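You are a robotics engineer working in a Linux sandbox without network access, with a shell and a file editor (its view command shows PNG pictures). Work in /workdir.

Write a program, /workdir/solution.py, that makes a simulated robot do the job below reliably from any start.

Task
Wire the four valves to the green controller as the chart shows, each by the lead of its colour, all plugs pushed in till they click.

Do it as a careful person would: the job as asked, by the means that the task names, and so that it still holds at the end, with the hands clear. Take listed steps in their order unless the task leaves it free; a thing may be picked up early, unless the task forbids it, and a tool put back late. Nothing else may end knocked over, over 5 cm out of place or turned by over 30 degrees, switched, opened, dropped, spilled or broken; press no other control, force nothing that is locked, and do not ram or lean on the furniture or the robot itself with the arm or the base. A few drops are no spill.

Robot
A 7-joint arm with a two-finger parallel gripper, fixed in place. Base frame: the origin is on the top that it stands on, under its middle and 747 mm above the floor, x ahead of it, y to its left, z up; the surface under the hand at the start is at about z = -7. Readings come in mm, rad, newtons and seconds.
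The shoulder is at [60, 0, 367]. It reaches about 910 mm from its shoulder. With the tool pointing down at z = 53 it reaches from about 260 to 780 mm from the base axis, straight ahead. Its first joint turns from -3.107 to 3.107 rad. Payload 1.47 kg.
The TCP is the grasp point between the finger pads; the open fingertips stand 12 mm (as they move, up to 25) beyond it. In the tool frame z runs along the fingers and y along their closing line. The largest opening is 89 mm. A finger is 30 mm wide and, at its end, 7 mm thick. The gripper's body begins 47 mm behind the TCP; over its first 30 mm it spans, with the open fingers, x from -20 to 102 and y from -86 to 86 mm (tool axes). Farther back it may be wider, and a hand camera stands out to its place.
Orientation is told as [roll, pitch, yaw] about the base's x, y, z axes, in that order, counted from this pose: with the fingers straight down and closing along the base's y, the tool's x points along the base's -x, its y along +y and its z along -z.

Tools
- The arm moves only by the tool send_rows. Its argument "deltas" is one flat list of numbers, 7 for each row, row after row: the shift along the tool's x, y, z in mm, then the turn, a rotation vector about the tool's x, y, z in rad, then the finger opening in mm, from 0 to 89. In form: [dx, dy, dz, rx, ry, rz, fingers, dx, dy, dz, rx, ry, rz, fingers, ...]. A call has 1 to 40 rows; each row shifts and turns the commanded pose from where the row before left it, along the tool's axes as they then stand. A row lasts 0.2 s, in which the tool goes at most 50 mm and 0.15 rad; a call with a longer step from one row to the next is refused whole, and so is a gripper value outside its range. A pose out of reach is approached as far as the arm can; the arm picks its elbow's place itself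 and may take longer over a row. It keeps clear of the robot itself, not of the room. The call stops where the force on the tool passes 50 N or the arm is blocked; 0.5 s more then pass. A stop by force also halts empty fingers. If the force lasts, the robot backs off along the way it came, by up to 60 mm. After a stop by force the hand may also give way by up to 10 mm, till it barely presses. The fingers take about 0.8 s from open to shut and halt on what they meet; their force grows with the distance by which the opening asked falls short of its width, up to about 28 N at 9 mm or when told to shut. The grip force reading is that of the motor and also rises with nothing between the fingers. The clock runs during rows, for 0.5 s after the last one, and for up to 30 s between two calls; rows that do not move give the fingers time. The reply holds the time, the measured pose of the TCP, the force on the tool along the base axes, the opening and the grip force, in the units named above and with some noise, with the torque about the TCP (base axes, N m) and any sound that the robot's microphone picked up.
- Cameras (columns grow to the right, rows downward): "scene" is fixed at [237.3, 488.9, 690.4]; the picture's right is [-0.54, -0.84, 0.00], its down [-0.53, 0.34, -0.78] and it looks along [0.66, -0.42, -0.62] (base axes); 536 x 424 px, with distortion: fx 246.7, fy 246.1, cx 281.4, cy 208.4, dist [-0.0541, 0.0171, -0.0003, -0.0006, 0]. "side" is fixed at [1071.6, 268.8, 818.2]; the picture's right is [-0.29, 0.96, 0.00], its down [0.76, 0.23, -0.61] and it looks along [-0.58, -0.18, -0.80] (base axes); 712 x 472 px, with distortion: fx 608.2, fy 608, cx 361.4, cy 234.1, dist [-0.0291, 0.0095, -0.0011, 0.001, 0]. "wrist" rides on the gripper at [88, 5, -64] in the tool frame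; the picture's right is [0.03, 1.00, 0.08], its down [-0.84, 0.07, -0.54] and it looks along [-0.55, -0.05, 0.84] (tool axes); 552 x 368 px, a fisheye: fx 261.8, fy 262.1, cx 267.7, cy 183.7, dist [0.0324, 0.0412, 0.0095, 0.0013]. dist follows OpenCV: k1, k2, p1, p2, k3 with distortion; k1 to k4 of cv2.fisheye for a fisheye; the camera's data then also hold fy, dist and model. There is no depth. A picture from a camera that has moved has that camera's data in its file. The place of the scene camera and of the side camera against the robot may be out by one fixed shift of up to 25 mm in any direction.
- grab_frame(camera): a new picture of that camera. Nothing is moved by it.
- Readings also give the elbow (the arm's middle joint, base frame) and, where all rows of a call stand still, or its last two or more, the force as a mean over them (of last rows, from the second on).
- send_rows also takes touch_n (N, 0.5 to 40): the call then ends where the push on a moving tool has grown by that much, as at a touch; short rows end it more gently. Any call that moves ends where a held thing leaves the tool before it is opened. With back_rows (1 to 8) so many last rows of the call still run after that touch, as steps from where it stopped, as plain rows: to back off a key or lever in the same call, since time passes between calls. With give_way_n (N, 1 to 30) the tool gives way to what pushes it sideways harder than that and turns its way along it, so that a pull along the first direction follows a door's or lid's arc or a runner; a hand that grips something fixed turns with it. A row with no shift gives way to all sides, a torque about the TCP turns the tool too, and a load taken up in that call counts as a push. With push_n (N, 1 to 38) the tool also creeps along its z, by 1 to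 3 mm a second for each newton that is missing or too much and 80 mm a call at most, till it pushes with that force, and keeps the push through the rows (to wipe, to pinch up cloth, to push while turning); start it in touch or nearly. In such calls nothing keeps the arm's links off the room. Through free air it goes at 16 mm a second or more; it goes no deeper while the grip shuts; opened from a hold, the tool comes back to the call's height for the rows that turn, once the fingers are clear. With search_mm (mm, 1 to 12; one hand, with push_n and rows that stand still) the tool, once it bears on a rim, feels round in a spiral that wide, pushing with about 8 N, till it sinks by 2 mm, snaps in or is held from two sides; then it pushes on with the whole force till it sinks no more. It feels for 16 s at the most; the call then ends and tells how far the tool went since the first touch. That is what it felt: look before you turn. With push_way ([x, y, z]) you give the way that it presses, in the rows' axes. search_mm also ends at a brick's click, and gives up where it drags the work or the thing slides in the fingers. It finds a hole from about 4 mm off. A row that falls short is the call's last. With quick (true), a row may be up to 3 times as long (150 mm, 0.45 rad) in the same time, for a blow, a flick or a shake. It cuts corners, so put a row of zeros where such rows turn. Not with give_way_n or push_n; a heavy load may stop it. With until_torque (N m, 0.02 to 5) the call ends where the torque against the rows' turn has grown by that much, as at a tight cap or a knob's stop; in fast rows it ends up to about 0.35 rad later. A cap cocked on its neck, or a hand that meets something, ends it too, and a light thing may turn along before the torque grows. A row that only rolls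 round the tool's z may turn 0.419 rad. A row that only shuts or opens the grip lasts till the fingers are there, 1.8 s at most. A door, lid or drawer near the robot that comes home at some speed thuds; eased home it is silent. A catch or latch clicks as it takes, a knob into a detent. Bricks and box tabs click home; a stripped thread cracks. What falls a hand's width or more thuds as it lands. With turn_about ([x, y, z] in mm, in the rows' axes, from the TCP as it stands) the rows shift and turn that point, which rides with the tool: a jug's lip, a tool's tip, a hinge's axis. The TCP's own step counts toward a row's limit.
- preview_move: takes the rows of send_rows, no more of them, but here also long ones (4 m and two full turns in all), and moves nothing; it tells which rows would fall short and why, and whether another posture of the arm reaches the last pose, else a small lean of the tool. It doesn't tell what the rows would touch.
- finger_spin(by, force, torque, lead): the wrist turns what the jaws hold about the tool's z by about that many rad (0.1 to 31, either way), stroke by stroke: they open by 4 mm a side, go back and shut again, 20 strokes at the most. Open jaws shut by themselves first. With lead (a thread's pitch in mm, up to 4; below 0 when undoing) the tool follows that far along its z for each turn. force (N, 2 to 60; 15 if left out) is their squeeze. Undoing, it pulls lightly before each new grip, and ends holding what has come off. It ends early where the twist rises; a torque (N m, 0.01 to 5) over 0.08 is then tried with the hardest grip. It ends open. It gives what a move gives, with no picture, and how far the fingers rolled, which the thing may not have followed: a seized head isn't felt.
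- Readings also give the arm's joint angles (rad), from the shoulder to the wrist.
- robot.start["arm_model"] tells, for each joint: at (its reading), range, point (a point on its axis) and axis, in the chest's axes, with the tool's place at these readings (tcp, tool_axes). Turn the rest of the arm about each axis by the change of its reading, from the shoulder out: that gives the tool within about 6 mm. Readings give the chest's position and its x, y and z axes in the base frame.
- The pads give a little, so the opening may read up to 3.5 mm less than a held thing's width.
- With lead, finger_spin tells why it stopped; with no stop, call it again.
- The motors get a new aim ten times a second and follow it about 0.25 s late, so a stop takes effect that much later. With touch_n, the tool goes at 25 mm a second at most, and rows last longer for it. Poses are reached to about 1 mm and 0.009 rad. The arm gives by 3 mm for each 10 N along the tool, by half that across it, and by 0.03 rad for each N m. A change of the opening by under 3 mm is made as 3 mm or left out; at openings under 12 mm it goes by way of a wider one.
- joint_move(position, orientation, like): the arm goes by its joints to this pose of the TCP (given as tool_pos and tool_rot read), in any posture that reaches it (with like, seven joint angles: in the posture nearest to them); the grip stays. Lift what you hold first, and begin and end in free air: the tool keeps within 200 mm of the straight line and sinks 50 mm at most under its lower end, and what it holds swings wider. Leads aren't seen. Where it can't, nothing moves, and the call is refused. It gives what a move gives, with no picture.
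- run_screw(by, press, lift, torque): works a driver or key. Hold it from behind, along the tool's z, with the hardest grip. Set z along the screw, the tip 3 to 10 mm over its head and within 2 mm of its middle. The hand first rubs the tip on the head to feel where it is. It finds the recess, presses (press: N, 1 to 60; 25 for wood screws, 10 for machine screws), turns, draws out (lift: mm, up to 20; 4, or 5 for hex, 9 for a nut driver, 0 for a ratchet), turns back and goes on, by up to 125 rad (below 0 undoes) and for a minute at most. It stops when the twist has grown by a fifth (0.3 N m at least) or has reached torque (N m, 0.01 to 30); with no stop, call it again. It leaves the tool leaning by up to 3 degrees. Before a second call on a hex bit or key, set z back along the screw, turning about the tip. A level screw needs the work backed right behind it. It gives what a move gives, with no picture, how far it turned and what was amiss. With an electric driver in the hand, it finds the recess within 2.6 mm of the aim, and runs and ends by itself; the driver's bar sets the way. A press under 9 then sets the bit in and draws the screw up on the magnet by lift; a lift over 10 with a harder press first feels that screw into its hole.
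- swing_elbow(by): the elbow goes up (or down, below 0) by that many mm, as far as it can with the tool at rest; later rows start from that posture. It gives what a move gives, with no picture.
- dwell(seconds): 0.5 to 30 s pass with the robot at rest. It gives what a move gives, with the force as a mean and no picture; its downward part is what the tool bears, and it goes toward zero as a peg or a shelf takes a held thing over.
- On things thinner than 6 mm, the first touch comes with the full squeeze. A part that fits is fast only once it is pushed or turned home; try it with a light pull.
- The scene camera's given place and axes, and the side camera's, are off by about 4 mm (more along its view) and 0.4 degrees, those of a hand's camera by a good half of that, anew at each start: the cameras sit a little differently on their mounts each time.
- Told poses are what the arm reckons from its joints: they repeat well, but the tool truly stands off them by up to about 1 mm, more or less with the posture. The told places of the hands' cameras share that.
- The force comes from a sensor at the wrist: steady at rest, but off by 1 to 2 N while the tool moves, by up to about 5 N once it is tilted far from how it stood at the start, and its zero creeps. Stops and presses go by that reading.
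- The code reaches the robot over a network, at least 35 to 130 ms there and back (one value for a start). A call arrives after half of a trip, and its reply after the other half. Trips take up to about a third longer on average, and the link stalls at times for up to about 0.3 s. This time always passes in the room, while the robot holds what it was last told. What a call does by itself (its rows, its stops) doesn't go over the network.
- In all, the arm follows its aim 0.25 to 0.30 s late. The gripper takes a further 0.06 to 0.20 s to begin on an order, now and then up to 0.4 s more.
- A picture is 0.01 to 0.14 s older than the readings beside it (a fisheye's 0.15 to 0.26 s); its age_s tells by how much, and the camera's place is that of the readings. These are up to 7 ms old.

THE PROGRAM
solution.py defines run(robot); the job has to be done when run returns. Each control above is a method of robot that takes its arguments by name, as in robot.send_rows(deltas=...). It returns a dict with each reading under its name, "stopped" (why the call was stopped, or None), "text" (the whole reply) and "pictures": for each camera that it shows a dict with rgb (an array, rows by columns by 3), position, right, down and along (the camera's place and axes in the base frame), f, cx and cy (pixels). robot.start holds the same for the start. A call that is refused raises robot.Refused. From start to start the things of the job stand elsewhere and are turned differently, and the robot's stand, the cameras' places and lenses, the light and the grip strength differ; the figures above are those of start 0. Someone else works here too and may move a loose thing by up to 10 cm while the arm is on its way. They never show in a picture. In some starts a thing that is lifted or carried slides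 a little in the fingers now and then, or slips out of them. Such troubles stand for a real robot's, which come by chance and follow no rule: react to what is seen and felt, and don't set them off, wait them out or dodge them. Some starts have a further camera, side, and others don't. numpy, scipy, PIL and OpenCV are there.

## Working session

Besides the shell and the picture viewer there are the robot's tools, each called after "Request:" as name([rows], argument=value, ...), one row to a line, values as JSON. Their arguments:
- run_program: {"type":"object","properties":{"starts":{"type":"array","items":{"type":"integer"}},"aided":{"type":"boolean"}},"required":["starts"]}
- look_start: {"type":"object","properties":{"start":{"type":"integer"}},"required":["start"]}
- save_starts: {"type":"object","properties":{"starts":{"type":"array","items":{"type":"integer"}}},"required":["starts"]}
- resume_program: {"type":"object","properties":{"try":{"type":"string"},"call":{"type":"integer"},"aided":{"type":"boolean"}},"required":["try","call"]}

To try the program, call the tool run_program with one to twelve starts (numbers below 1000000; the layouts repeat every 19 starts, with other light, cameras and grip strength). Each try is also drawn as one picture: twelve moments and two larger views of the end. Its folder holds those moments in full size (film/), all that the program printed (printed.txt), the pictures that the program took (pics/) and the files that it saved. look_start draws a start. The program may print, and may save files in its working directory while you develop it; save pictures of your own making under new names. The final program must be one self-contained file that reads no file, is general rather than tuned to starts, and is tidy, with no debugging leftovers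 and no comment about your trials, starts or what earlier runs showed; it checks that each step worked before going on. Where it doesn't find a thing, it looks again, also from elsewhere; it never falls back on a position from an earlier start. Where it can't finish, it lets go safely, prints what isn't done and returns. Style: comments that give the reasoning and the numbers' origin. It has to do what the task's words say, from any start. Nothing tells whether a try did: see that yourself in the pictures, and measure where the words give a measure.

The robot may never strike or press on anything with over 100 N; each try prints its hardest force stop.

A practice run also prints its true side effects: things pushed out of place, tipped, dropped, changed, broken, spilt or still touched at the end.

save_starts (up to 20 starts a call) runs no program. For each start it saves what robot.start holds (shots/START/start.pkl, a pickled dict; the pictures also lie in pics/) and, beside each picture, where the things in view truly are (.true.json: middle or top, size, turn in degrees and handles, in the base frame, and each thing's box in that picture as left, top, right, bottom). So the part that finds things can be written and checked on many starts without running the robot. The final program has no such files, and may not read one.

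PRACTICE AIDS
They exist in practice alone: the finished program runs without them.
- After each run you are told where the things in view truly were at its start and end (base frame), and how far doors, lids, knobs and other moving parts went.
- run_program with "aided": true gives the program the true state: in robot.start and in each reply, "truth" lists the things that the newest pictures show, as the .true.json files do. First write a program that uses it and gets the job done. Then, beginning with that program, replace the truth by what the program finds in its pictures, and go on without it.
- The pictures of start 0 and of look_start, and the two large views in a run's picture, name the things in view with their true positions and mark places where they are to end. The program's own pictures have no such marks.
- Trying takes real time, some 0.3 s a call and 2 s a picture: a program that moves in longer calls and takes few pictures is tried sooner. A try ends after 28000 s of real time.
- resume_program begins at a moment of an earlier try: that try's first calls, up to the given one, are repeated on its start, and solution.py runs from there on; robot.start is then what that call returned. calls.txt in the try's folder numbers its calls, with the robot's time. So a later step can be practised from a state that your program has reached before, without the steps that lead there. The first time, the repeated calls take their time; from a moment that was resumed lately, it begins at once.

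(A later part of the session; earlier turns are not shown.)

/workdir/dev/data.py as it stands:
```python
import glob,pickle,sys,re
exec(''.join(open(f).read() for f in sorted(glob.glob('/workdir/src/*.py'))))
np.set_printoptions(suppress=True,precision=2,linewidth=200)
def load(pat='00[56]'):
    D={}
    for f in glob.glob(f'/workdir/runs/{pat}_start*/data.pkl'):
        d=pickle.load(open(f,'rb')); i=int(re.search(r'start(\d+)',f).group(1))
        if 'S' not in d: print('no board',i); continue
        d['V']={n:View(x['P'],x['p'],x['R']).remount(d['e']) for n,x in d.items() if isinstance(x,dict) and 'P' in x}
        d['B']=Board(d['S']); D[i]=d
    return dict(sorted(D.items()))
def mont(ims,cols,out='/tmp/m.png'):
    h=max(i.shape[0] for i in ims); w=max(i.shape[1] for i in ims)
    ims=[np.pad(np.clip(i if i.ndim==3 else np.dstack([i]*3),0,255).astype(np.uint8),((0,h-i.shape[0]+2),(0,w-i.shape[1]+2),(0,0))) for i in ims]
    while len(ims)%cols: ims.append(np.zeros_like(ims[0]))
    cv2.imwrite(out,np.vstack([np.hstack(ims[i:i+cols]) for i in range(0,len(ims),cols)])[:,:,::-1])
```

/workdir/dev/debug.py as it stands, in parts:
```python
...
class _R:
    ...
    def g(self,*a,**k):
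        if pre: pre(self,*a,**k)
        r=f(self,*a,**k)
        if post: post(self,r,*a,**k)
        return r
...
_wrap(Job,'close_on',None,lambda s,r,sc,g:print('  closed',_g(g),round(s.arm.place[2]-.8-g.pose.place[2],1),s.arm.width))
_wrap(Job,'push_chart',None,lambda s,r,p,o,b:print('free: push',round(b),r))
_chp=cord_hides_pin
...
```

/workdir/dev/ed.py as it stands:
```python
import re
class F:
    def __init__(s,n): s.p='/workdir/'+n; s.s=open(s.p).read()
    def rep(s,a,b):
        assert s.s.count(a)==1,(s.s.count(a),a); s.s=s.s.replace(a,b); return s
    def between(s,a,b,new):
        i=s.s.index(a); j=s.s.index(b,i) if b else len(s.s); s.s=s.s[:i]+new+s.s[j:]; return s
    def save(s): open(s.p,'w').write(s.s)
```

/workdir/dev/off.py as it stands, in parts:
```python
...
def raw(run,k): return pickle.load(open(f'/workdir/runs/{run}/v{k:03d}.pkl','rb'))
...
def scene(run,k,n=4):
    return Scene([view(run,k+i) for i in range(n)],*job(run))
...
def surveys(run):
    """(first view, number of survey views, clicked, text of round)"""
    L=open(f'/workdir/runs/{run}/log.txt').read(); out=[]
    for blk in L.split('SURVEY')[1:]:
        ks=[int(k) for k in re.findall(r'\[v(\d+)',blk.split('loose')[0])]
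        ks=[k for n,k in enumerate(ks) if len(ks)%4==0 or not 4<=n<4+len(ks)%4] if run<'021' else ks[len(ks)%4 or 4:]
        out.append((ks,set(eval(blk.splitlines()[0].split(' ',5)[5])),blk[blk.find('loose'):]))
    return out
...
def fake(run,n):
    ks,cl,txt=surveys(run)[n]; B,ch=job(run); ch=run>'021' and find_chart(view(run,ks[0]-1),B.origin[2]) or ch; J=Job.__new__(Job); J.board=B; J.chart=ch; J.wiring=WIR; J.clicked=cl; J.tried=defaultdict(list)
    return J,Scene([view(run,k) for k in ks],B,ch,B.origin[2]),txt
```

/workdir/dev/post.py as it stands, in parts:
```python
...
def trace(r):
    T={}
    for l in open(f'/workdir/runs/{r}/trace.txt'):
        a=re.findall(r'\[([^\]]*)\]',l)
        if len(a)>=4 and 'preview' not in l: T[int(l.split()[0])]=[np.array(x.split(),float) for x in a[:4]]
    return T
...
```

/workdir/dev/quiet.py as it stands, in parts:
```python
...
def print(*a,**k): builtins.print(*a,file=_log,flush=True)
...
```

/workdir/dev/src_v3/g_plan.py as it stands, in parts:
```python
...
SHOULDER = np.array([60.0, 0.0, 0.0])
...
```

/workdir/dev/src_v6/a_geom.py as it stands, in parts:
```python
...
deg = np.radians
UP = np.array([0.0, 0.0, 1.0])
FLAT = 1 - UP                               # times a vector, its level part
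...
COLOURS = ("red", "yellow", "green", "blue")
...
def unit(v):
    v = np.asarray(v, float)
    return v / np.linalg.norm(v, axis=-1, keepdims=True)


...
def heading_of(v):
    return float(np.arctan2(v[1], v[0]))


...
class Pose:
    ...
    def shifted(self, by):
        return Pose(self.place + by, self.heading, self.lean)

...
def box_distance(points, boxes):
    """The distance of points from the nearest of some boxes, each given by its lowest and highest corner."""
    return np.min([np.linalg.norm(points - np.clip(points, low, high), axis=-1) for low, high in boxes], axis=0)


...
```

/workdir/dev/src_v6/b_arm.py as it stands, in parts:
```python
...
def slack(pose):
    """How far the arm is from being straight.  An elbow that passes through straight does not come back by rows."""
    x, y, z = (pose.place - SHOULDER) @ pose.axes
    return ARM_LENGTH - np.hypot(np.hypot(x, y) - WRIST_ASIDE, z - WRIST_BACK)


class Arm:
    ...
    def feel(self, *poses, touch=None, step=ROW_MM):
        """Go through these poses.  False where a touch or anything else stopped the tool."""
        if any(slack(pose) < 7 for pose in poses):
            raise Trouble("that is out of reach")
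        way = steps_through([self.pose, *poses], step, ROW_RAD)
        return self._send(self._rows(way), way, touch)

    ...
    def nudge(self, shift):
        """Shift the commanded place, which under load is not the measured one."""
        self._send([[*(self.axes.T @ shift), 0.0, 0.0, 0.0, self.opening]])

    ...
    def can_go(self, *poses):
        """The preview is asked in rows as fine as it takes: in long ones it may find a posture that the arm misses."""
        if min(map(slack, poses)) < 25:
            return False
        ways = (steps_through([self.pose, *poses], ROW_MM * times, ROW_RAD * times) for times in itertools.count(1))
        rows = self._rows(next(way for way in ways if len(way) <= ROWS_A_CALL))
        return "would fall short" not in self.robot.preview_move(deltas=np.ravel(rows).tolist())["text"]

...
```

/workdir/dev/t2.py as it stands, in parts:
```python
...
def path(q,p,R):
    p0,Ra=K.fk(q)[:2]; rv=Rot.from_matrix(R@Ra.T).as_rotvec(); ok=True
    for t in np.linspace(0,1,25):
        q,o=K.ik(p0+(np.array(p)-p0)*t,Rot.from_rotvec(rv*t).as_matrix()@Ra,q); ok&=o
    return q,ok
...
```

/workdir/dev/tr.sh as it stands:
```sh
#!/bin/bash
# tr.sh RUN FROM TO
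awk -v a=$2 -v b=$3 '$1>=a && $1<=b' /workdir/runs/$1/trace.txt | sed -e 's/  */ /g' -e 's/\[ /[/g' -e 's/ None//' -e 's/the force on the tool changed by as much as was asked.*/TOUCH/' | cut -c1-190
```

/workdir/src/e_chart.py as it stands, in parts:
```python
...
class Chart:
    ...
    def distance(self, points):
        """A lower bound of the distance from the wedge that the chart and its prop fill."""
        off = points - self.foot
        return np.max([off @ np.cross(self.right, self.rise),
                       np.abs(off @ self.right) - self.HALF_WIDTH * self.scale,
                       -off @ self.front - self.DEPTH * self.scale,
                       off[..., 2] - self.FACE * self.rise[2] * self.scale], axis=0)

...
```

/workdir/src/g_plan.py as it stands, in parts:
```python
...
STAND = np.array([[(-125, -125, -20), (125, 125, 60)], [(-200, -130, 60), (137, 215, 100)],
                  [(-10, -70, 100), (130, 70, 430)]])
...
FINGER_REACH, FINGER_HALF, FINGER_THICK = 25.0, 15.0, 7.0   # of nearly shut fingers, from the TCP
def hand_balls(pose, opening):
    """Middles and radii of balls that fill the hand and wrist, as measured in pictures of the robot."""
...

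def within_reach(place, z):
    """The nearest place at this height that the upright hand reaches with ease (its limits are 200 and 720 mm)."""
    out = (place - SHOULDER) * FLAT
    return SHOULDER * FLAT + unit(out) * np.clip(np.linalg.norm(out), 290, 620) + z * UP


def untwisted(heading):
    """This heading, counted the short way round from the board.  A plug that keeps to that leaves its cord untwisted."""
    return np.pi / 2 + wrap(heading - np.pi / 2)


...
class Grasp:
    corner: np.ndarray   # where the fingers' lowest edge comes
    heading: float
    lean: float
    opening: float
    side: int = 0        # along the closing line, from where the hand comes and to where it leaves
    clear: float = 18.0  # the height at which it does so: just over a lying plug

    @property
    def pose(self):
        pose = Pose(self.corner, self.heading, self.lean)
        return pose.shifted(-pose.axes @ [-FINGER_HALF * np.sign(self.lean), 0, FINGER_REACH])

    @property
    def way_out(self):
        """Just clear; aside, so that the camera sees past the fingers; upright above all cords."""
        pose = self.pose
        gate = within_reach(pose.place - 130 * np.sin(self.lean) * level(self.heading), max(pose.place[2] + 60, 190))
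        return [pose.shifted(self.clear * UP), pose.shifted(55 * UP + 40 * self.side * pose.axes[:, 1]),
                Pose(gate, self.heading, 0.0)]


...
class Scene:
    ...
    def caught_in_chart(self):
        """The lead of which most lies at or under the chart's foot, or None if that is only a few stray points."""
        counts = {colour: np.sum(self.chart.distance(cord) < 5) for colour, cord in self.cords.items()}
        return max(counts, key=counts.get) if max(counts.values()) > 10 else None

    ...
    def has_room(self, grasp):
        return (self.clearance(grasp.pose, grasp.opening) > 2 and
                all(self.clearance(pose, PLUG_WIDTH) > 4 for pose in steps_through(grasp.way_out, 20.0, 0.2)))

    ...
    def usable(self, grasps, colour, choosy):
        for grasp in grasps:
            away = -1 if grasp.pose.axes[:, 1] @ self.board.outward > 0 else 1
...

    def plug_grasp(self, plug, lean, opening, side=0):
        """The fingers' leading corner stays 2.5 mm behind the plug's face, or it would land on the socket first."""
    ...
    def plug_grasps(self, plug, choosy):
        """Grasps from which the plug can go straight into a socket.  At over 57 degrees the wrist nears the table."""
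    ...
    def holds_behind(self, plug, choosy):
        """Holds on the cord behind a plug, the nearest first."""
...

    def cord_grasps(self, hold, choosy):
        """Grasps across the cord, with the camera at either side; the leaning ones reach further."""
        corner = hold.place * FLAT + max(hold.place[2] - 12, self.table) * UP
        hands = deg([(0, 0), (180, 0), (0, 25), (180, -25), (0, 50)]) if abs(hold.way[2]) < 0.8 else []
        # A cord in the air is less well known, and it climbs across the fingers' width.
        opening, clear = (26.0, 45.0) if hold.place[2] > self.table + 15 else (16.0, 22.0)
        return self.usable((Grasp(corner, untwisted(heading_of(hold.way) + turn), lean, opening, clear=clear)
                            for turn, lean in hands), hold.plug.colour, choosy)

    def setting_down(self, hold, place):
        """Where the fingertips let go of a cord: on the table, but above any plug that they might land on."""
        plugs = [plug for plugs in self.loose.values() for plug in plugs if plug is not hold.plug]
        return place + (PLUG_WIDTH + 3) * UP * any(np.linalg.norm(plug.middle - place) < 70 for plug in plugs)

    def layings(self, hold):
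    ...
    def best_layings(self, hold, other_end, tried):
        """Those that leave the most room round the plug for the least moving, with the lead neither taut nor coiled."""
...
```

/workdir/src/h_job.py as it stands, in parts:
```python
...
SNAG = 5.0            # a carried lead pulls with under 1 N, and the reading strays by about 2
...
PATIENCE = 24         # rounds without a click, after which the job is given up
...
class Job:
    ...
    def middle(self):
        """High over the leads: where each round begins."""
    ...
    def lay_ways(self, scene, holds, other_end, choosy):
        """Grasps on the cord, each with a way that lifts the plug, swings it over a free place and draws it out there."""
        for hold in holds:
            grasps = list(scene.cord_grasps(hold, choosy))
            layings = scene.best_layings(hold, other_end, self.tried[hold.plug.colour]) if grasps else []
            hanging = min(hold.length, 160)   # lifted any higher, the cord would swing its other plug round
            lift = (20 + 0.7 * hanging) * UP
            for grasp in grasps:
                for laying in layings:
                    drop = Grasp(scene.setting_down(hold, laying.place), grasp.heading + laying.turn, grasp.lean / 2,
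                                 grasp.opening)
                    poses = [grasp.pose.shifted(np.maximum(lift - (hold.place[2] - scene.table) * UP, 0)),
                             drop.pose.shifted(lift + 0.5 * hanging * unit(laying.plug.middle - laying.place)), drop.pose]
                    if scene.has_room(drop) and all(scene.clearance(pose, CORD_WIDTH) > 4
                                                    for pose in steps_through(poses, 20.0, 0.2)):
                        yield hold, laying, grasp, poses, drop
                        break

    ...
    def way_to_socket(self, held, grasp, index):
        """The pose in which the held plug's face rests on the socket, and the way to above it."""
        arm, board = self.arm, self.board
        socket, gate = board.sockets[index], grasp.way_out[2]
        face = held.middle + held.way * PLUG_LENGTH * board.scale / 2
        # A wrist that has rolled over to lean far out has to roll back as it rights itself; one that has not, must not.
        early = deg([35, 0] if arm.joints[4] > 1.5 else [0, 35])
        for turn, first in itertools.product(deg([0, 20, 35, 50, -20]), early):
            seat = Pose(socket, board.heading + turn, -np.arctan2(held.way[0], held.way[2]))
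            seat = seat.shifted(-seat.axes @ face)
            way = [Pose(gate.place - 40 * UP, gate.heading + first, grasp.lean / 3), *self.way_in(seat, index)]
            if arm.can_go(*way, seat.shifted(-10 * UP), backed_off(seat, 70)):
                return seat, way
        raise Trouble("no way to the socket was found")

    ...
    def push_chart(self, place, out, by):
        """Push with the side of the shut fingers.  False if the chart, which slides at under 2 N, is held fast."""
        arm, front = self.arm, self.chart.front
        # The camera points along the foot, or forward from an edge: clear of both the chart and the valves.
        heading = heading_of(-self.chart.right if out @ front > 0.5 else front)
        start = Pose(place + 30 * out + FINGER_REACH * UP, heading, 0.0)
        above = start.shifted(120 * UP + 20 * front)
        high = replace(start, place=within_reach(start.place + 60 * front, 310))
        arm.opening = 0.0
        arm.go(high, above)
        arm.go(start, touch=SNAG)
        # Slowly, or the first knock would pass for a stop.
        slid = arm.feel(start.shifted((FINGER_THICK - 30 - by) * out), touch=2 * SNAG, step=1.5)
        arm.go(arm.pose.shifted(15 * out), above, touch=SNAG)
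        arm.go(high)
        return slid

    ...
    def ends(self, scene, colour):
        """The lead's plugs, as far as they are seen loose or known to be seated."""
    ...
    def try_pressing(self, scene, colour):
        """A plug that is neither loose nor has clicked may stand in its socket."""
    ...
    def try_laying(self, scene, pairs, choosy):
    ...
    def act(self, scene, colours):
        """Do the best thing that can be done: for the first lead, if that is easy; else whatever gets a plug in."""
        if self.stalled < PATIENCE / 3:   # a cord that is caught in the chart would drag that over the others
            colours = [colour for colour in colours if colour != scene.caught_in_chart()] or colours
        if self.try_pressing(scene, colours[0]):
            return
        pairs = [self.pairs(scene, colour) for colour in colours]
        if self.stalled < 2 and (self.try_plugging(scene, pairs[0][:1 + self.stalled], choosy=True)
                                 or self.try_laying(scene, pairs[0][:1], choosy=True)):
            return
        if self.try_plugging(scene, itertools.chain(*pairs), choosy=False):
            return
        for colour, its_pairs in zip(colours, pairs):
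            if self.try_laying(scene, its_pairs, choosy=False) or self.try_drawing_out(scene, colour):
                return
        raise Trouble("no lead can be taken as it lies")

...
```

```bash
cd /workdir && n=$(grep -m1 blocked runs/029_start156/trace.txt | cut -d' ' -f1); dev/tr.sh 029_start156 $((n-2)) $((n+5)); echo; grep -n -B12 "did not get through (None)" runs/029_start137/log.txt | grep -E "plug in|call" | tail -3; n=$(grep -B4 "did not get through (None)" runs/029_start137/log.txt | grep -o "call [0-9]*" | tail -1 | cut -d' ' -f2); dev/tr.sh 029_start137 $((n-1)) $((n+12)); echo; grep -E "w 0.0 .*changed by" runs/029_start137/trace.txt | sed -e 's/  */ /g' | cut -c1-140
```

```text
777 1565.7 [524.6 -24.8 242.2] [87. -50.] F [-0.48 -0.55 -1.17] w 88.8 q [0.15 0.33 0.17 2.03 -0.88 1.34 -0.73] 
779 1569.2 [236.6 -200.4 287.8] [104. -16.] F [1.2 0.5 -0.5] w 0.0 q [-0.21 -1.07 -0.5 2.91 -0.71 1.12 -2.04] stopped in row 10: the arm was blocked (forearm on something outside); the comma
780 1570.8 [236.4 -200.2 287.7] [104. -16.] F [0.59 0.08 -0.85] w 15.9 q [-0.21 -1.07 -0.5 2.92 -0.72 1.13 -2.03] 
781 1573.6 [574.9 -27.1 244.3] [87. -0.] F [1.34 0.65 -0.7 ] w 88.8 q [0.27 0.25 -0.35 1.99 0.11 0.91 -1.65] 
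782 1575.0 [574.5 -27.5 243.5] [87. 0.] F [0.8 0.6 -0.3] w 88.8 q [-0.25 0.25 0.21 1.99 -0.06 0.91 -1.53] 
783 1577.4 [525.3 -25.1 242.5] [87. -50.] F [-0.53 -0.55 -1.19] w 88.8 q [0.15 0.33 0.16 2.02 -0.88 1.34 -0.74] 
784 1578.5 [525.2 -25.3 242.4] [87. -50.] F [-0.48 -0.46 -1.38] w 88.8 q [0.15 0.33 0.16 2.02 -0.88 1.34 -0.74] 

202-plug in green 6 [706. -63.   0.] [700. -63.  -7.] [ 3. 57.] 27 1
204-    [v73 call 468]
206-    [v74 call 477]
476 878.6 [690.2 -102.6 73.5] [3. 57.] F [0.81 0.83 -0.29] w 14.9 q [-1.07 1.47 1.06 2.02 0.19 -0.77 -1.41] 
478 preview every row is in reach
479 885.3 [579. -71. 150.3] [3. 19.] F [0.6 0.35 -0.11] w 14.9 q [-0.8 0.82 0.99 1.79 2.11 -0.72 -2.54] 
480 887.4 [600.9 -75.5 173.6] [30. 13.] F [0.6 0.5 -0.1] w 14.9 q [-0.87 1.48 1.64 1.46 1.64 -1.42 -3.06] 
481 898.1 [687.6 -66.3 22.6] [6. 57.] F [0.61 1.29 -0.29] w 14.9 q [-1.09 1.77 1.17 1.95 0.19 -0.81 -1.73] 
482 899.5 [687.6 -66.3 22.5] [6. 57.] F [0.58 1.3 -0.14] w 20.8 q [-1.09 1.77 1.17 1.95 0.19 -0.81 -1.73] 
483 903.3 [692.4 -104.3 74. ] [6. 57.] F [0.79 1.39 -0.16] w 20.8 q [-1.16 1.6 1.21 2. 0.34 -0.73 -1.75] 
484 910.0 [671.3 -100.8 199.8] [6. 0.] F [0.03 0.02 0.1 ] w 20.8 q [0.1 0.66 -0.34 1.53 0.25 0.99 -0.42] 
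485 913.3 [575.2 -27.2 244. ] [87. 0.] F [0.19 -0.61 0.04] w 88.8 q [0.08 0.25 -0.14 1.98 0.04 0.92 -1.6 ] 
486 914.5 [574.6 -27.7 242.9] [87. 0.] F [-0.1 -0.5 0.3] w 88.8 q [-0.25 0.25 0.21 1.99 -0.07 0.92 -1.53] 
487 916.9 [523.6 -25.7 244.3] [87. -50.] F [-0.92 -2.36 1.49] w 88.8 q [0.15 0.32 0.17 2.03 -0.88 1.34 -0.74] 
488 918.0 [523.7 -25.8 244.3] [87. -50.] F [-0.84 -2.15 1.33] w 88.8 q [0.15 0.32 0.17 2.03 -0.88 1.34 -0.74] 

721 1446.5 [428.9 -41.2 31.9] [34. 0.] F [0.6 0.3 0.6] w 0.0 q [-0.12 0.45 0.01 2.57 -0.03 0.12 -0.69] stopped in row 16: the force on the t
766 1553.1 [379.4 -49.6 31.2] [39. 0.] F [1. 0.1 0.9] w 0.0 q [-0.14 0.39 -0.01 2.72 0.03 0.02 -0.85] stopped in row 15: the force on the to
811 1662.3 [390.8 -71. 31.6] [40. 0.] F [0.5 0.2 0.6] w 0.0 q [-0.2 0.41 -0. 2.68 0.03 0.05 -0.93] stopped in row 35: the force on the tool 
856 1769.9 [411.8 -93.7 31.7] [36. 0.] F [0.5 0.3 0. ] w 0.0 q [-0.25 0.44 -0. 2.59 0.04 0.11 -0.91] stopped in row 32: the force on the too
946 1933.1 [418.6 -96.5 31.8] [32. -0.] F [ 0.7 0.3 -0.2] w 0.0 q [-0.22 0.45 -0.03 2.56 0.07 0.13 -0.87] stopped in row 16: the force on th
```

```bash
cd /workdir/dev && python3 - <<'E'
import glob,re,numpy as np,os
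out=[]
for f in sorted(glob.glob('/workdir/runs/0[12]*/trace.txt')):
    best=None
    for l in open(f):
        m=re.search(r'q \[([^\]]*)\]',l)
        if not m: continue
        q=np.array(m.group(1).split(),float)
        x=60+293*np.sin(q[1])*np.cos(q[0])+52*(np.cos(q[1])*np.cos(q[0])*np.cos(q[2])-np.sin(q[0])*np.sin(q[2]))
        if best is None or x<best[0]: best=(round(x),re.sub(' +',' ',l.split(' F ')[0]),q[:4].tolist())
    if best: out.append((best,f.split('/')[-2]))
for b in sorted(out)[:8]: print(b)
E
python3 plot.py 4 029_start137:11,12,13,14,15 029_start156:13,14,15 && python3 -c "
import cv2; i=cv2.imread('/tmp/m.png'); cv2.imwrite('/tmp/m.png',cv2.resize(i,None,fx=.75,fy=.75,interpolation=cv2.INTER_AREA))"
```

```text
((-176, '793 1595.4 [ 232.4 -206.3 291. ] [103. -16.]', [-0.2, -1.07, -0.52, 2.89]), '029_start156')
((-167, '421 737.6 [ 250.8 -217.9 191. ] [173. 0.]', [-2.72, 1.23, 1.85, 2.74]), '015_start25')
((-163, '1469 2593.8 [ 185.5 -261.6 309.8] [102. -0.]', [-0.12, -0.96, -0.82, 2.6]), '026_start118')
((-160, '1177 2081.0 [ 190.4 -259.6 309.9] [101. 0.]', [-0.1, -0.95, -0.82, 2.59]), '026_start99')
((-153, '480 830.0 [ 251.6 -218.7 190.7] [173. 0.]', [0.37, -1.06, -1.26, 2.74]), '011_start6')
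((-142, '632 1236.2 [ 188.8 -260.2 309.7] [101. 0.]', [-0.21, -0.87, -0.75, 2.6]), '029_start137')
((-122, '870 1544.3 [ 246.8 -221.7 200.5] [138. 0.]', [0.16, -0.79, -1.1, 2.77]), '013_start37')
((-120, '1429 2512.3 [ 261.7 -105.1 43.1] [52. 57.]', [0.71, -1.02, -2.35, 2.72]), '021_start49')Traceback (most recent call last):
  File "/workdir/dev/plot.py", line 21, in <module>
    J,sc,txt=fake(r,int(n)); m=re.search(r'approach \[([^\]]*)\]',txt)
             ~~~~^^^^^^^^^^
  File "/workdir/dev/off.py", line 28, in fake
    ks,cl,txt=surveys(run)[n]; B,ch=job(run); ch=run>'021' and find_chart(view(run,ks[0]-1),B.origin[2]) or ch; J=Job.__new__(Job); J.board=B; J.chart=ch; J.wiring=WIR; J.clicked=cl; J.tried=defaultdict(list)
                                                                                   ~~^^^
IndexError: list index out of range
```

View /tmp/m.png

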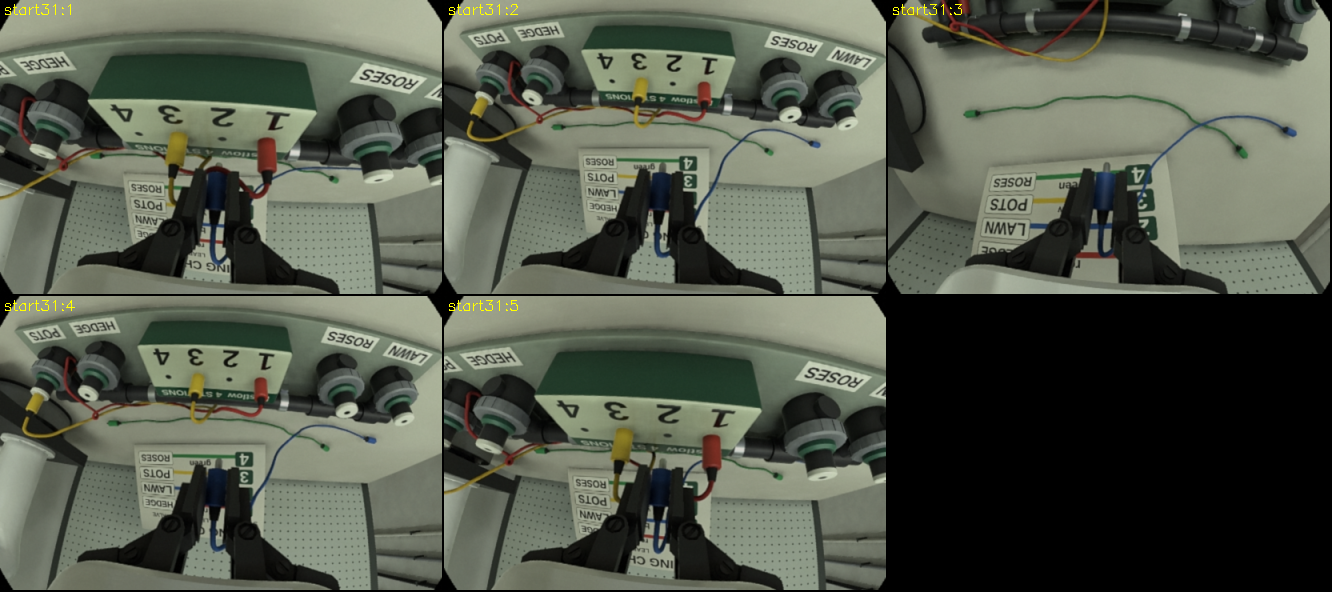

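```bash
cd /workdir/dev; cat > elbow.py <<'E'
import glob,re,numpy as np,sys
out=[]
for f in sorted(glob.glob(f'/workdir/runs/{sys.argv[1]}*/trace.txt')):
    seen=set()
    for l in open(f):
        m=re.search(r'q \[([^\]]*)\]',l)
        if not m: continue
        q=np.array(m.group(1).split(),float)
        x=60+293*np.sin(q[1])*np.cos(q[0])+52*(np.cos(q[1])*np.cos(q[0])*np.cos(q[2])-np.sin(q[0])*np.sin(q[2]))
        p=[np.array(g.split(),float).round().astype(int).tolist() for g in re.findall(r'\[([^\]]*)\]',l)[:2]]
        key=tuple(np.array(p[0])//60)
        if x<float(sys.argv[2]) and key not in seen: seen.add(key); out.append((round(x),p,f.split('/')[-2].replace('start','')))
for b in sorted(out)[:26]: print(*b)
E
python3 elbow.py "0[12]" -60; python3 - <<'E'
from ed import F
F('dev/off.py').rep("else ks[len(ks)%4 or 4:]","else ks[len(ks)%4 or 4:] if run<'027' else [k for k in ks if -raw(run,k)['R'][2,2]>.7]").save()
E
rm /tmp/m.png; python3 plot.py 4 029_start137:12,13,14,15 029_start156:13,14 && python3 -c "
import cv2; i=cv2.imread('/tmp/m.png'); cv2.imwrite('/tmp/m.png',cv2.resize(i,None,fx=.75,fy=.75,interpolation=cv2.INTER_AREA))"; grep -E "^(laid|lay\?|  closed)" ../runs/029_start137/log.txt | tail -14 | sed 's/  */ /g'
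```

```text
-175 [[237, -200, 288], [104, -16]] 029_156
-167 [[251, -218, 191], [173, 0]] 015_25
-163 [[186, -262, 310], [102, 0]] 026_118
-160 [[190, -260, 310], [101, 0]] 026_99
-153 [[252, -219, 191], [173, 0]] 011_6
-149 [[177, -265, 310], [102, 0]] 029_156
-149 [[184, -284, 247], [102, 0]] 026_118
-149 [[187, -279, 247], [101, 0]] 026_99
-142 [[189, -260, 310], [101, 0]] 029_137
-127 [[177, -287, 251], [102, 0]] 029_156
-122 [[247, -222, 200], [138, 0]] 013_37
-121 [[186, -279, 251], [101, 0]] 029_137
-120 [[262, -105, 43], [52, 57]] 021_49
-111 [[293, -132, 79], [53, 57]] 021_49
-89 [[313, -140, 200], [176, 0]] 021_49
-89 [[318, -132, 200], [202, 0]] 025_80
-86 [[281, 184, 240], [105, 0]] 011_2
-86 [[282, 187, 240], [88, 0]] 026_52
-85 [[189, -304, 127], [102, 0]] 026_118
-84 [[252, -218, 150], [173, 17]] 015_25
-83 [[295, 171, 240], [83, 0]] 015_25
-81 [[192, -299, 127], [101, 0]] 026_99
-80 [[286, 182, 240], [84, 0]] 012_11
-80 [[290, -132, 117], [174, 0]] 013_29
-79 [[259, 210, 240], [91, 0]] 013_35
-79 [[281, -82, 67], [181, 0]] 025_80
lay? blue 8 False
lay? blue 20 False
 closed [ 611. -109. -4.] [139. 0.] 26 -1 -2.6 2.6
laid out [ 614. -104. 0.]
lay? blue 15 False
 closed [416. -19. 16.] [-25. 25.] 26 1 -2.9 2.6
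laid out [ 557. -107. 0.]
lay? blue 11 False
 closed [376. -12. -7.] [-29. 25.] 16 1 0.2 2.6
laid out [422. -49. 0.]
lay? blue 11 False
 closed [373. -38. -7.] [180. 0.] 16 -1 0.1 3.6
laid out [624. -41. 0.]
 closed [616. -37. -7.] [ 5. 50.] 27 -1 0.2 14.9
```

View /tmp/m.png

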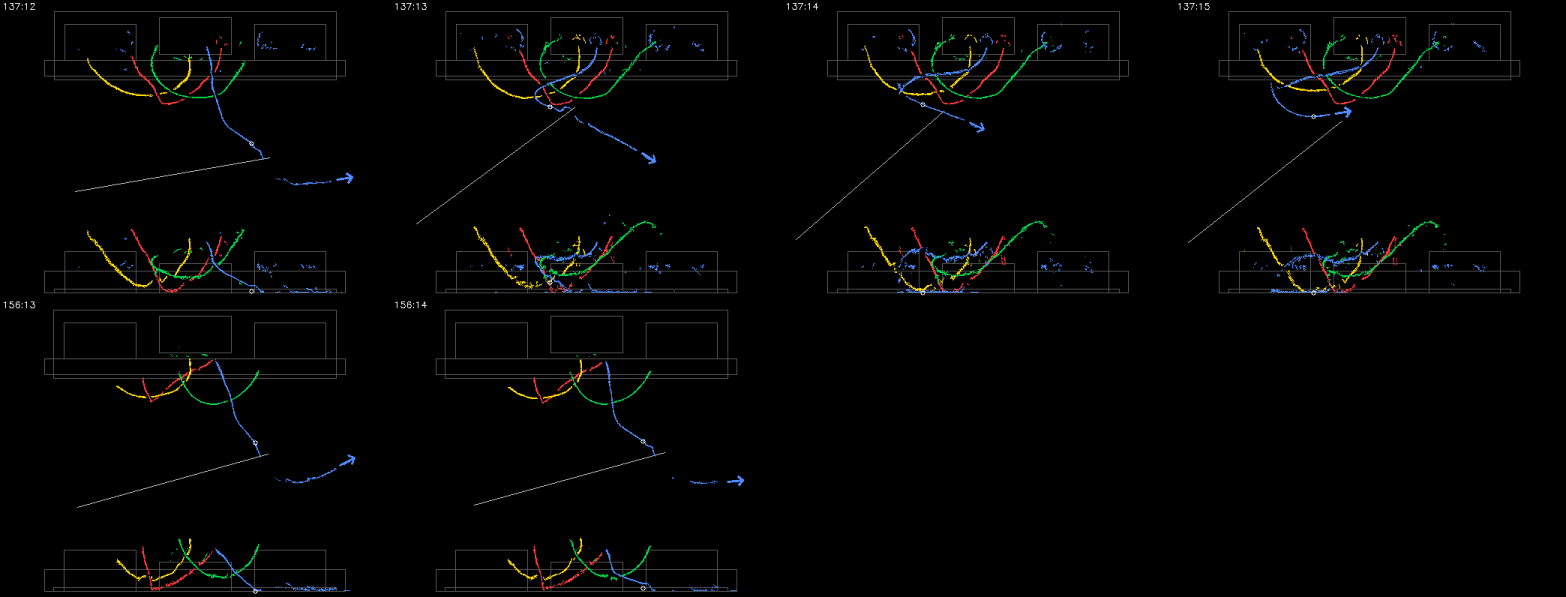

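```bash
cd /workdir/dev && cat > why.py <<'E'
from off import *
def worst(sc,pose,op):
    m,r=hand_balls(pose,op); plugs=[(s-10,s+[10,10,50]) for s in sc.board.sockets]
    D=np.array([sc.board.distance(m),box_distance(m,[*STAND,*plugs]),sc.chart.distance(m)-8])-r
    i,j=np.unravel_index(D.argmin(),D.shape); return f"{D.min():.0f}{'BSC'[i]}{((m[j]-pose.place)@pose.axes).round().astype(int).tolist()}"
for a in sys.argv[2:]:
    run,n=a.split(':'); J,sc,t=fake(run,int(n)); c=sys.argv[1]
    p=max(sc.loose[c],key=lambda p:p.middle[0]); print(a,p.middle.round(),round(np.degrees(heading_of(p.way))))
    for lean in (57,50,43):
        g=sc.plug_grasp(p,deg(lean),27); print('  plug',lean,'slack',round(slack(g.pose)),worst(sc,g.pose,27),[sc.has_room(replace(g,side=s)) for s in (1,-1)])
    H=sc.holds_behind(p,False)
    for h in H[::2]:
        gs=[Grasp(h.place*FLAT+sc.table*UP,heading_of(h.way),deg(l),16) for l in (0,25)]
        print('  hold',h.place.round(),round(h.length),[(round(slack(g.pose)),worst(sc,g.pose,16)) for g in gs],len(list(sc.cord_grasps(h,False))),[l.place[:2].round().tolist() for l in sc.best_layings(h,J.ends(sc,c)[-1],[])[:2]])
E
python3 why.py blue 026_start99:14 029_start137:11 029_start156:13 026_start99:13
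```

```text
026_start99:14 [ 761. -151.    1.] -22
  plug 57 slack 124 -50C[0, 0, -190] [np.False_, np.False_]
  plug 50 slack 127 -49C[0, 76, -247] [np.False_, np.False_]
  plug 43 slack 125 -51C[0, 76, -247] [np.False_, np.False_]
  hold [ 722. -134.   -5.] 46 [(41, '-24C[0, 76, -247]'), (119, '-53C[0, 76, -247]')] 0 [[307.0, -25.0]]
  hold [ 695. -123.   -5.] 76 [(70, '-43C[0, 76, -247]'), (147, '-43C[54, 54, -247]')] 0 [[337.0, -26.0]]
  hold [ 667. -114.   -5.] 105 [(98, '-53C[0, 76, -247]'), (176, '-39C[-38, 0, -118]')] 0 [[366.0, -25.0]]
  hold [ 640. -102.   -2.] 138 [(126, '-53C[0, 76, -247]'), (201, '-40C[0, 0, -100]')] 0 [[625.0, -20.0], [584.0, -38.0]]
  hold [614. -94.   0.] 165 [(152, '-45C[0, 76, -247]'), (228, '-54C[0, 32, -64]')] 0 [[584.0, -38.0], [545.0, -16.0]]
  hold [594. -77.   1.] 193 [(175, '-55C[7, 46, -46]'), (231, '-43C[7, 34, -36]')] 0 [[545.0, -16.0], [544.0, -36.0]]
  hold [571. -57.  -2.] 223 [(199, '-36C[7, 19, -21]'), (259, '-31C[7, 16, -5]')] 0 [[505.0, -14.0], [504.0, -34.0]]
  hold [532. -28.  -5.] 275 [(239, '-16C[12, 11, 22]'), (310, '-15C[11, 12, 21]')] 0 [[465.0, -12.0], [464.0, -32.0]]
029_start137:11 [ 823. -177.    1.] 15
  plug 57 slack 61 -112C[-54, 54, -247] [np.False_, np.False_]
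  plug 50 slack 59 -109C[-54, 54, -247] [np.False_, np.False_]
  plug 43 slack 53 -94C[-54, 54, -247] [np.False_, np.False_]
  hold [ 776. -191.   -5.] 49 [(-24, '40C[-38, 0, -118]'), (45, '-73C[-54, 54, -247]')] 1 [[614.0, -62.0], [654.0, -64.0]]
  hold [ 747. -195.   -2.] 79 [(2, '11C[-38, 0, -118]'), (79, '-51C[0, 76, -247]')] 1 [[585.0, -57.0], [625.0, -59.0]]
  hold [ 721. -199.   -5.] 105 [(26, '-15C[-38, 0, -118]'), (102, '-52C[0, 76, -247]')] 0 [[559.0, -53.0], [599.0, -55.0]]
  hold [ 695. -193.    1.] 134 [(53, '-36C[0, 76, -247]'), (133, '-35C[0, 32, -64]')] 0 [[584.0, -38.0], [463.0, -52.0]]
  hold [ 658. -178.   -5.] 179 [(91, '-52C[-7, 46, -46]'), (169, '-50C[7, 46, -46]')] 0 [[622.0, -80.0], [621.0, -100.0]]
  hold [ 629. -122.   -5.] 242 [(133, '-37C[95, 0, -78]'), (177, '-12C[12, 11, 22]')] 0 [[583.0, -58.0], [582.0, -78.0]]
  hold [616. -99.   4.] 272 [(150, '-28C[95, 0, -78]'), (202, '10C[11, 12, 21]')] 3 [[584.0, -38.0], [505.0, -14.0]]
029_start156:13 [ 811. -163.    0.] 25
  plug 57 slack 61 -113C[-76, 0, -247] [np.False_, np.False_]
  plug 50 slack 59 -95C[-76, 0, -247] [np.False_, np.False_]
  plug 43 slack 55 -92C[-54, 54, -247] [np.False_, np.False_]
  hold [ 768. -185.   -4.] 49 [(-14, '36C[-38, 0, -118]'), (51, '-75C[-54, 54, -247]')] 1 [[614.0, -61.0], [654.0, -63.0]]
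  hold [ 740. -193.   -1.] 78 [(10, '8C[-38, 0, -118]'), (84, '-56C[0, 76, -247]')] 1 [[587.0, -56.0], [627.0, -58.0]]
  hold [ 717. -200.   -2.] 103 [(30, '-16C[-38, 0, -118]'), (89, '-83C[-54, 54, -247]')] 0 [[563.0, -51.0], [603.0, -53.0]]
  hold [ 687. -194.    7.] 136 [(59, '-33C[0, 76, -247]'), (138, '-41C[0, 32, -64]')] 0 [[663.0, -62.0], [583.0, -58.0]]
  hold [ 658. -187.    1.] 168 [(89, '-53C[-7, 46, -46]'), (164, '-50C[7, 46, -46]')] 0 [[622.0, -80.0], [624.0, -40.0]]
  hold [ 624. -125.   -5.] 240 [(137, '-46C[95, 0, -78]'), (176, '-13C[11, 12, 21]')] 0 [[545.0, -16.0], [582.0, -78.0]]
  hold [ 612. -101.    2.] 268 [(153, '-31C[95, 0, -78]'), (202, '9C[12, 11, 21]')] 3 [[584.0, -38.0], [585.0, -18.0]]
  hold [597. -80.  17.] 298 [(171, '-8C[95, 0, -78]'), (222, '29C[11, 12, 21]')] 3 [[545.0, -16.0], [505.0, -14.0]]
026_start99:13 [ 869. -147.    1.] 9
  plug 57 slack 31 -81C[-54, 54, -247] [np.False_, np.False_]
  plug 50 slack 29 -66C[-54, 54, -247] [np.False_, np.False_]
  plug 43 slack 24 -53C[-54, 54, -247] [np.False_, np.False_]
  hold [ 822. -154.   -3.] 47 [(-60, '92C[-38, 0, -118]'), (17, '-23C[-54, 54, -247]')] 2 [[576.0, -57.0], [575.0, -77.0]]
  hold [ 790. -160.   -5.] 80 [(-30, '60C[-38, 0, -118]'), (46, '-26C[0, 76, -247]')] 1 [[544.0, -57.0], [543.0, -77.0]]
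  hold [ 764. -168.   -3.] 108 [(-7, '33C[-38, 0, -118]'), (61, '-50C[-54, 54, -247]')] 1 [[516.0, -59.0], [515.0, -79.0]]
  hold [ 735. -175.   -3.] 137 [(19, '4C[-38, 0, -118]'), (90, '-44C[0, 76, -247]')] 1 [[422.0, -70.0], [383.0, -68.0]]
  hold [ 707. -178.    4.] 168 [(46, '-24C[0, 76, -247]'), (123, '-23C[0, 0, -100]')] 0 [[423.0, -50.0], [384.0, -48.0]]
  hold [ 681. -174.   -0.] 196 [(71, '-19C[0, 0, -100]'), (149, '-39C[0, 32, -64]')] 0 [[384.0, -48.0], [344.0, -46.0]]
  hold [ 615. -144.   -5.] 269 [(142, '-21C[12, 11, 22]'), (217, '-20C[11, 12, 21]')] 0 [[304.0, -44.0], [264.0, -42.0]]
  hold [ 590. -135.   -3.] 295 [(167, '-12C[95, 0, -78]'), (242, '-9C[12, 12, 22]')] 0 [[305.0, -24.0], [264.0, -42.0]]
```

```bash
cd /workdir/dev && cat > why2.py <<'E'
from off import *
for a in sys.argv[2:]:
    run,n=a.split(':'); J,sc,t=fake(run,int(n)); c=sys.argv[1]
    p=max(sc.loose[c],key=lambda p:p.middle[0]); print(a)
    for h in sc.holds_behind(p,False)[:8:2]:
        ok=[]
        for y in (-30,-45,-60):
            for l in (0,12,25,40):
                g=Grasp(h.place*FLAT+sc.table*UP,heading_of(h.way)+deg(y),deg(l),16+30*np.tan(deg(-y)),1,22)
                if min(slack(q) for q in [g.pose,*g.way_out])>25 and sc.has_room(g): ok.append((y,l))
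        print('  hold',h.place.round(),round(np.degrees(heading_of(h.way))),ok)
E
python3 why2.py blue 026_start99:14 029_start137:11 029_start156:13 026_start99:13
```

```text
026_start99:14
  hold [ 722. -134.   -5.] -24 []
  hold [ 695. -123.   -5.] -24 []
  hold [ 667. -114.   -5.] -15 []
  hold [ 640. -102.   -2.] -23 []
029_start137:11
  hold [ 776. -191.   -5.] 18 []
  hold [ 747. -195.   -2.] 3 []
  hold [ 721. -199.   -5.] 4 []
  hold [ 695. -193.    1.] -19 []
029_start156:13
  hold [ 768. -185.   -4.] 22 []
  hold [ 740. -193.   -1.] 8 []
  hold [ 717. -200.   -2.] 24 []
  hold [ 687. -194.    7.] -24 []
026_start99:13
  hold [ 822. -154.   -3.] 9 [(-30, 40), (-45, 40), (-60, 40)]
  hold [ 790. -160.   -5.] 10 [(-30, 25), (-45, 25), (-45, 40), (-60, 25), (-60, 40)]
  hold [ 764. -168.   -3.] 20 []
  hold [ 735. -175.   -3.] 14 []
```

```bash
cd /workdir/dev && cat > gate.py <<'E'
from off import *
import data,os
w0=data.within_reach
def opts(sc,p): return len(list(sc.plug_grasps(p,False))),sum(any(slack(g.pose)>25 for g in sc.cord_grasps(h,False)) for h in sc.holds_behind(p,False))
done=set()
for run in sorted(os.path.basename(p) for p in glob.glob('/workdir/runs/0*_*') if os.path.basename(p)[:3] in ('013','014','015','021','025')):
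    lay=int(run[9:])%19
    if lay in done: continue
    done.add(lay); J,sc,t=fake(run,0)
    for c in COLOURS:
        for p in sc.loose[c]:
            if p.middle[0]<330 and p.middle[1]<-120:
                o=[]
                for x in (0,300,330):
                    data.within_reach=lambda pl,z: np.maximum(w0(pl,z),[x,-1e9,-1e9]); o.append(opts(sc,p))
                print(lay,c,p.middle[:2].round(),round(np.degrees(heading_of(p.way))),[tuple(map(int,a)) for a in o])
E
python3 gate.py
```

```text
3 blue [ 254. -138.] 159 [(0, 19), (0, 19), (0, 19)]
14 blue [ 282. -233.] -124 [(6, 18), (6, 18), (6, 18)]
16 blue [ 323. -129.] 154 [(0, 8), (0, 8), (0, 8)]
18 green [ 218. -128.] 127 [(0, 9), (0, 9), (0, 9)]
11 blue [ 302. -157.] 129 [(0, 7), (0, 7), (0, 7)]
2 blue [ 206. -141.] 177 [(0, 10), (0, 10), (0, 10)]
5 green [ 257. -184.] -171 [(5, 12), (5, 12), (5, 12)]
5 blue [ 173. -208.] -118 [(4, 15), (4, 15), (4, 15)]
6 blue [ 109. -177.] 174 [(4, 9), (4, 9), (4, 9)]
9 blue [ 193. -151.] -171 [(0, 3), (0, 3), (0, 3)]
```

```bash
cd /workdir/dev && cat > e1.py <<'E'
from ed import F
F('src/g_plan.py').between('''def within_reach(''','''def untwisted(''','''def within_reach(place, z):
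    """The nearest place at this height that the upright hand reaches with ease (its limits are 200 and 720 mm)."""
    out = (place - SHOULDER) * FLAT
    x, y, _ = SHOULDER + unit(out) * np.clip(np.linalg.norm(out), 290, 620)
    return np.array([max(x, 330.0), y, z])   # with the hand further back, the elbow swings out to the wall behind


''').rep('''    clear: float = 18.0  # the height at which it does so: just over a lying plug
''','''    clear: float = 18.0  # the height at which it does so: just over a lying plug
    skew: float = 0.0    # by how much the fingers turn a cord as they shut
''').between('''    def cord_grasps(self''','''    def setting_down(self''','''    def cord_grasps(self, hold, choosy):
        """Grasps across the cord, with the camera at either side.  Leaning ones reach further, skew ones round things."""
        corner = hold.place * FLAT + max(hold.place[2] - 12, self.table) * UP
        hands = [(0, 0, 0), (180, 0, 0), (0, 25, 0), (180, -25, 0), (0, 50, 0)]
        if not choosy:
            hands += [(0, lean, skew) for lean in (25, 40) for skew in (-35, 35)]
        # A cord in the air is less well known, and it climbs across the fingers' width.
        opening, clear = (26.0, 45.0) if hold.place[2] > self.table + 15 else (16.0, 22.0)
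        grasps = (Grasp(corner, untwisted(heading_of(hold.way) + turn) + skew, lean,
                        opening + 2 * FINGER_HALF * abs(np.tan(skew)), clear=clear, skew=skew)
                  for turn, lean, skew in deg(hands) if abs(hold.way[2]) < 0.8)
        return self.usable(grasps, hold.plug.colour, choosy)

''').save()
F('src/h_job.py').rep('''                    drop = Grasp(scene.setting_down(hold, laying.place), grasp.heading + laying.turn, grasp.lean / 2,
                                 grasp.opening)
''','''                    drop = Grasp(scene.setting_down(hold, laying.place), grasp.heading - grasp.skew + laying.turn,
                                 grasp.lean / 2, min(grasp.opening, 26.0))
''').rep('''            if arm.can_go(*way, seat.shifted''','''            if arm.can_go(*way[:2]) and arm.can_go(*way, seat.shifted''').rep('''        # The camera points along the foot, or forward from an edge: clear of both the chart and the valves.
        heading = heading_of(-self.chart.right if out @ front > 0.5 else front)
''','''        # The camera points along the foot, or half forward from an edge: clear of both the chart and the valves.
        heading = heading_of(front) - deg(90 if out @ front > 0.5 else 50)
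''').rep('''        # Slowly, or the first knock would pass for a stop.
        slid = arm.feel(start.shifted((FINGER_THICK - 30 - by) * out), touch=2 * SNAG, step=1.5)
''','''        rest, slid = arm.force, True
        for _ in np.arange(FINGER_THICK, 30 + by, 3):   # by steps, since the first knock would pass for a touch
            arm.nudge(-3 * out)
            slid = np.linalg.norm(arm.force - rest) < 2 * SNAG
            if not slid:
                break
''').rep('''        if self.stalled < PATIENCE / 3:   # a cord that is caught in the chart would drag that over the others
            colours = [colour for colour in colours if colour != scene.caught_in_chart()] or colours
        if self.try_pressing(scene, colours[0]):
            return
        pairs = [self.pairs(scene, colour) for colour in colours]
''','''        caught = scene.caught_in_chart()
        if self.stalled < PATIENCE / 3:   # such a lead waits, since it may drag the chart over the others
            colours = [colour for colour in colours if colour != caught] or colours
        if self.try_pressing(scene, colours[0]):
            return
        pairs = [self.pairs(scene, colour) for colour in colours]
        if colours == [caught] and self.stalled < 3:   # or over its own other end, so both are made ready first
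            awkward = [pair for pair in pairs[0] if not any(map(self.reaches, scene.plug_grasps(pair[0], False)))]
            if self.try_laying(scene, awkward, choosy=False):
                return
''').save()
F('dev/debug.py').rep("print('free: push',round(b),r)","print('free: push',round(b),r,'F' if o@s.chart.front>.5 else 'E')").save()
E
python3 e1.py; cd ..; ./build.sh dev/quiet.py dev/debug.py
```

```text
(no output)
```

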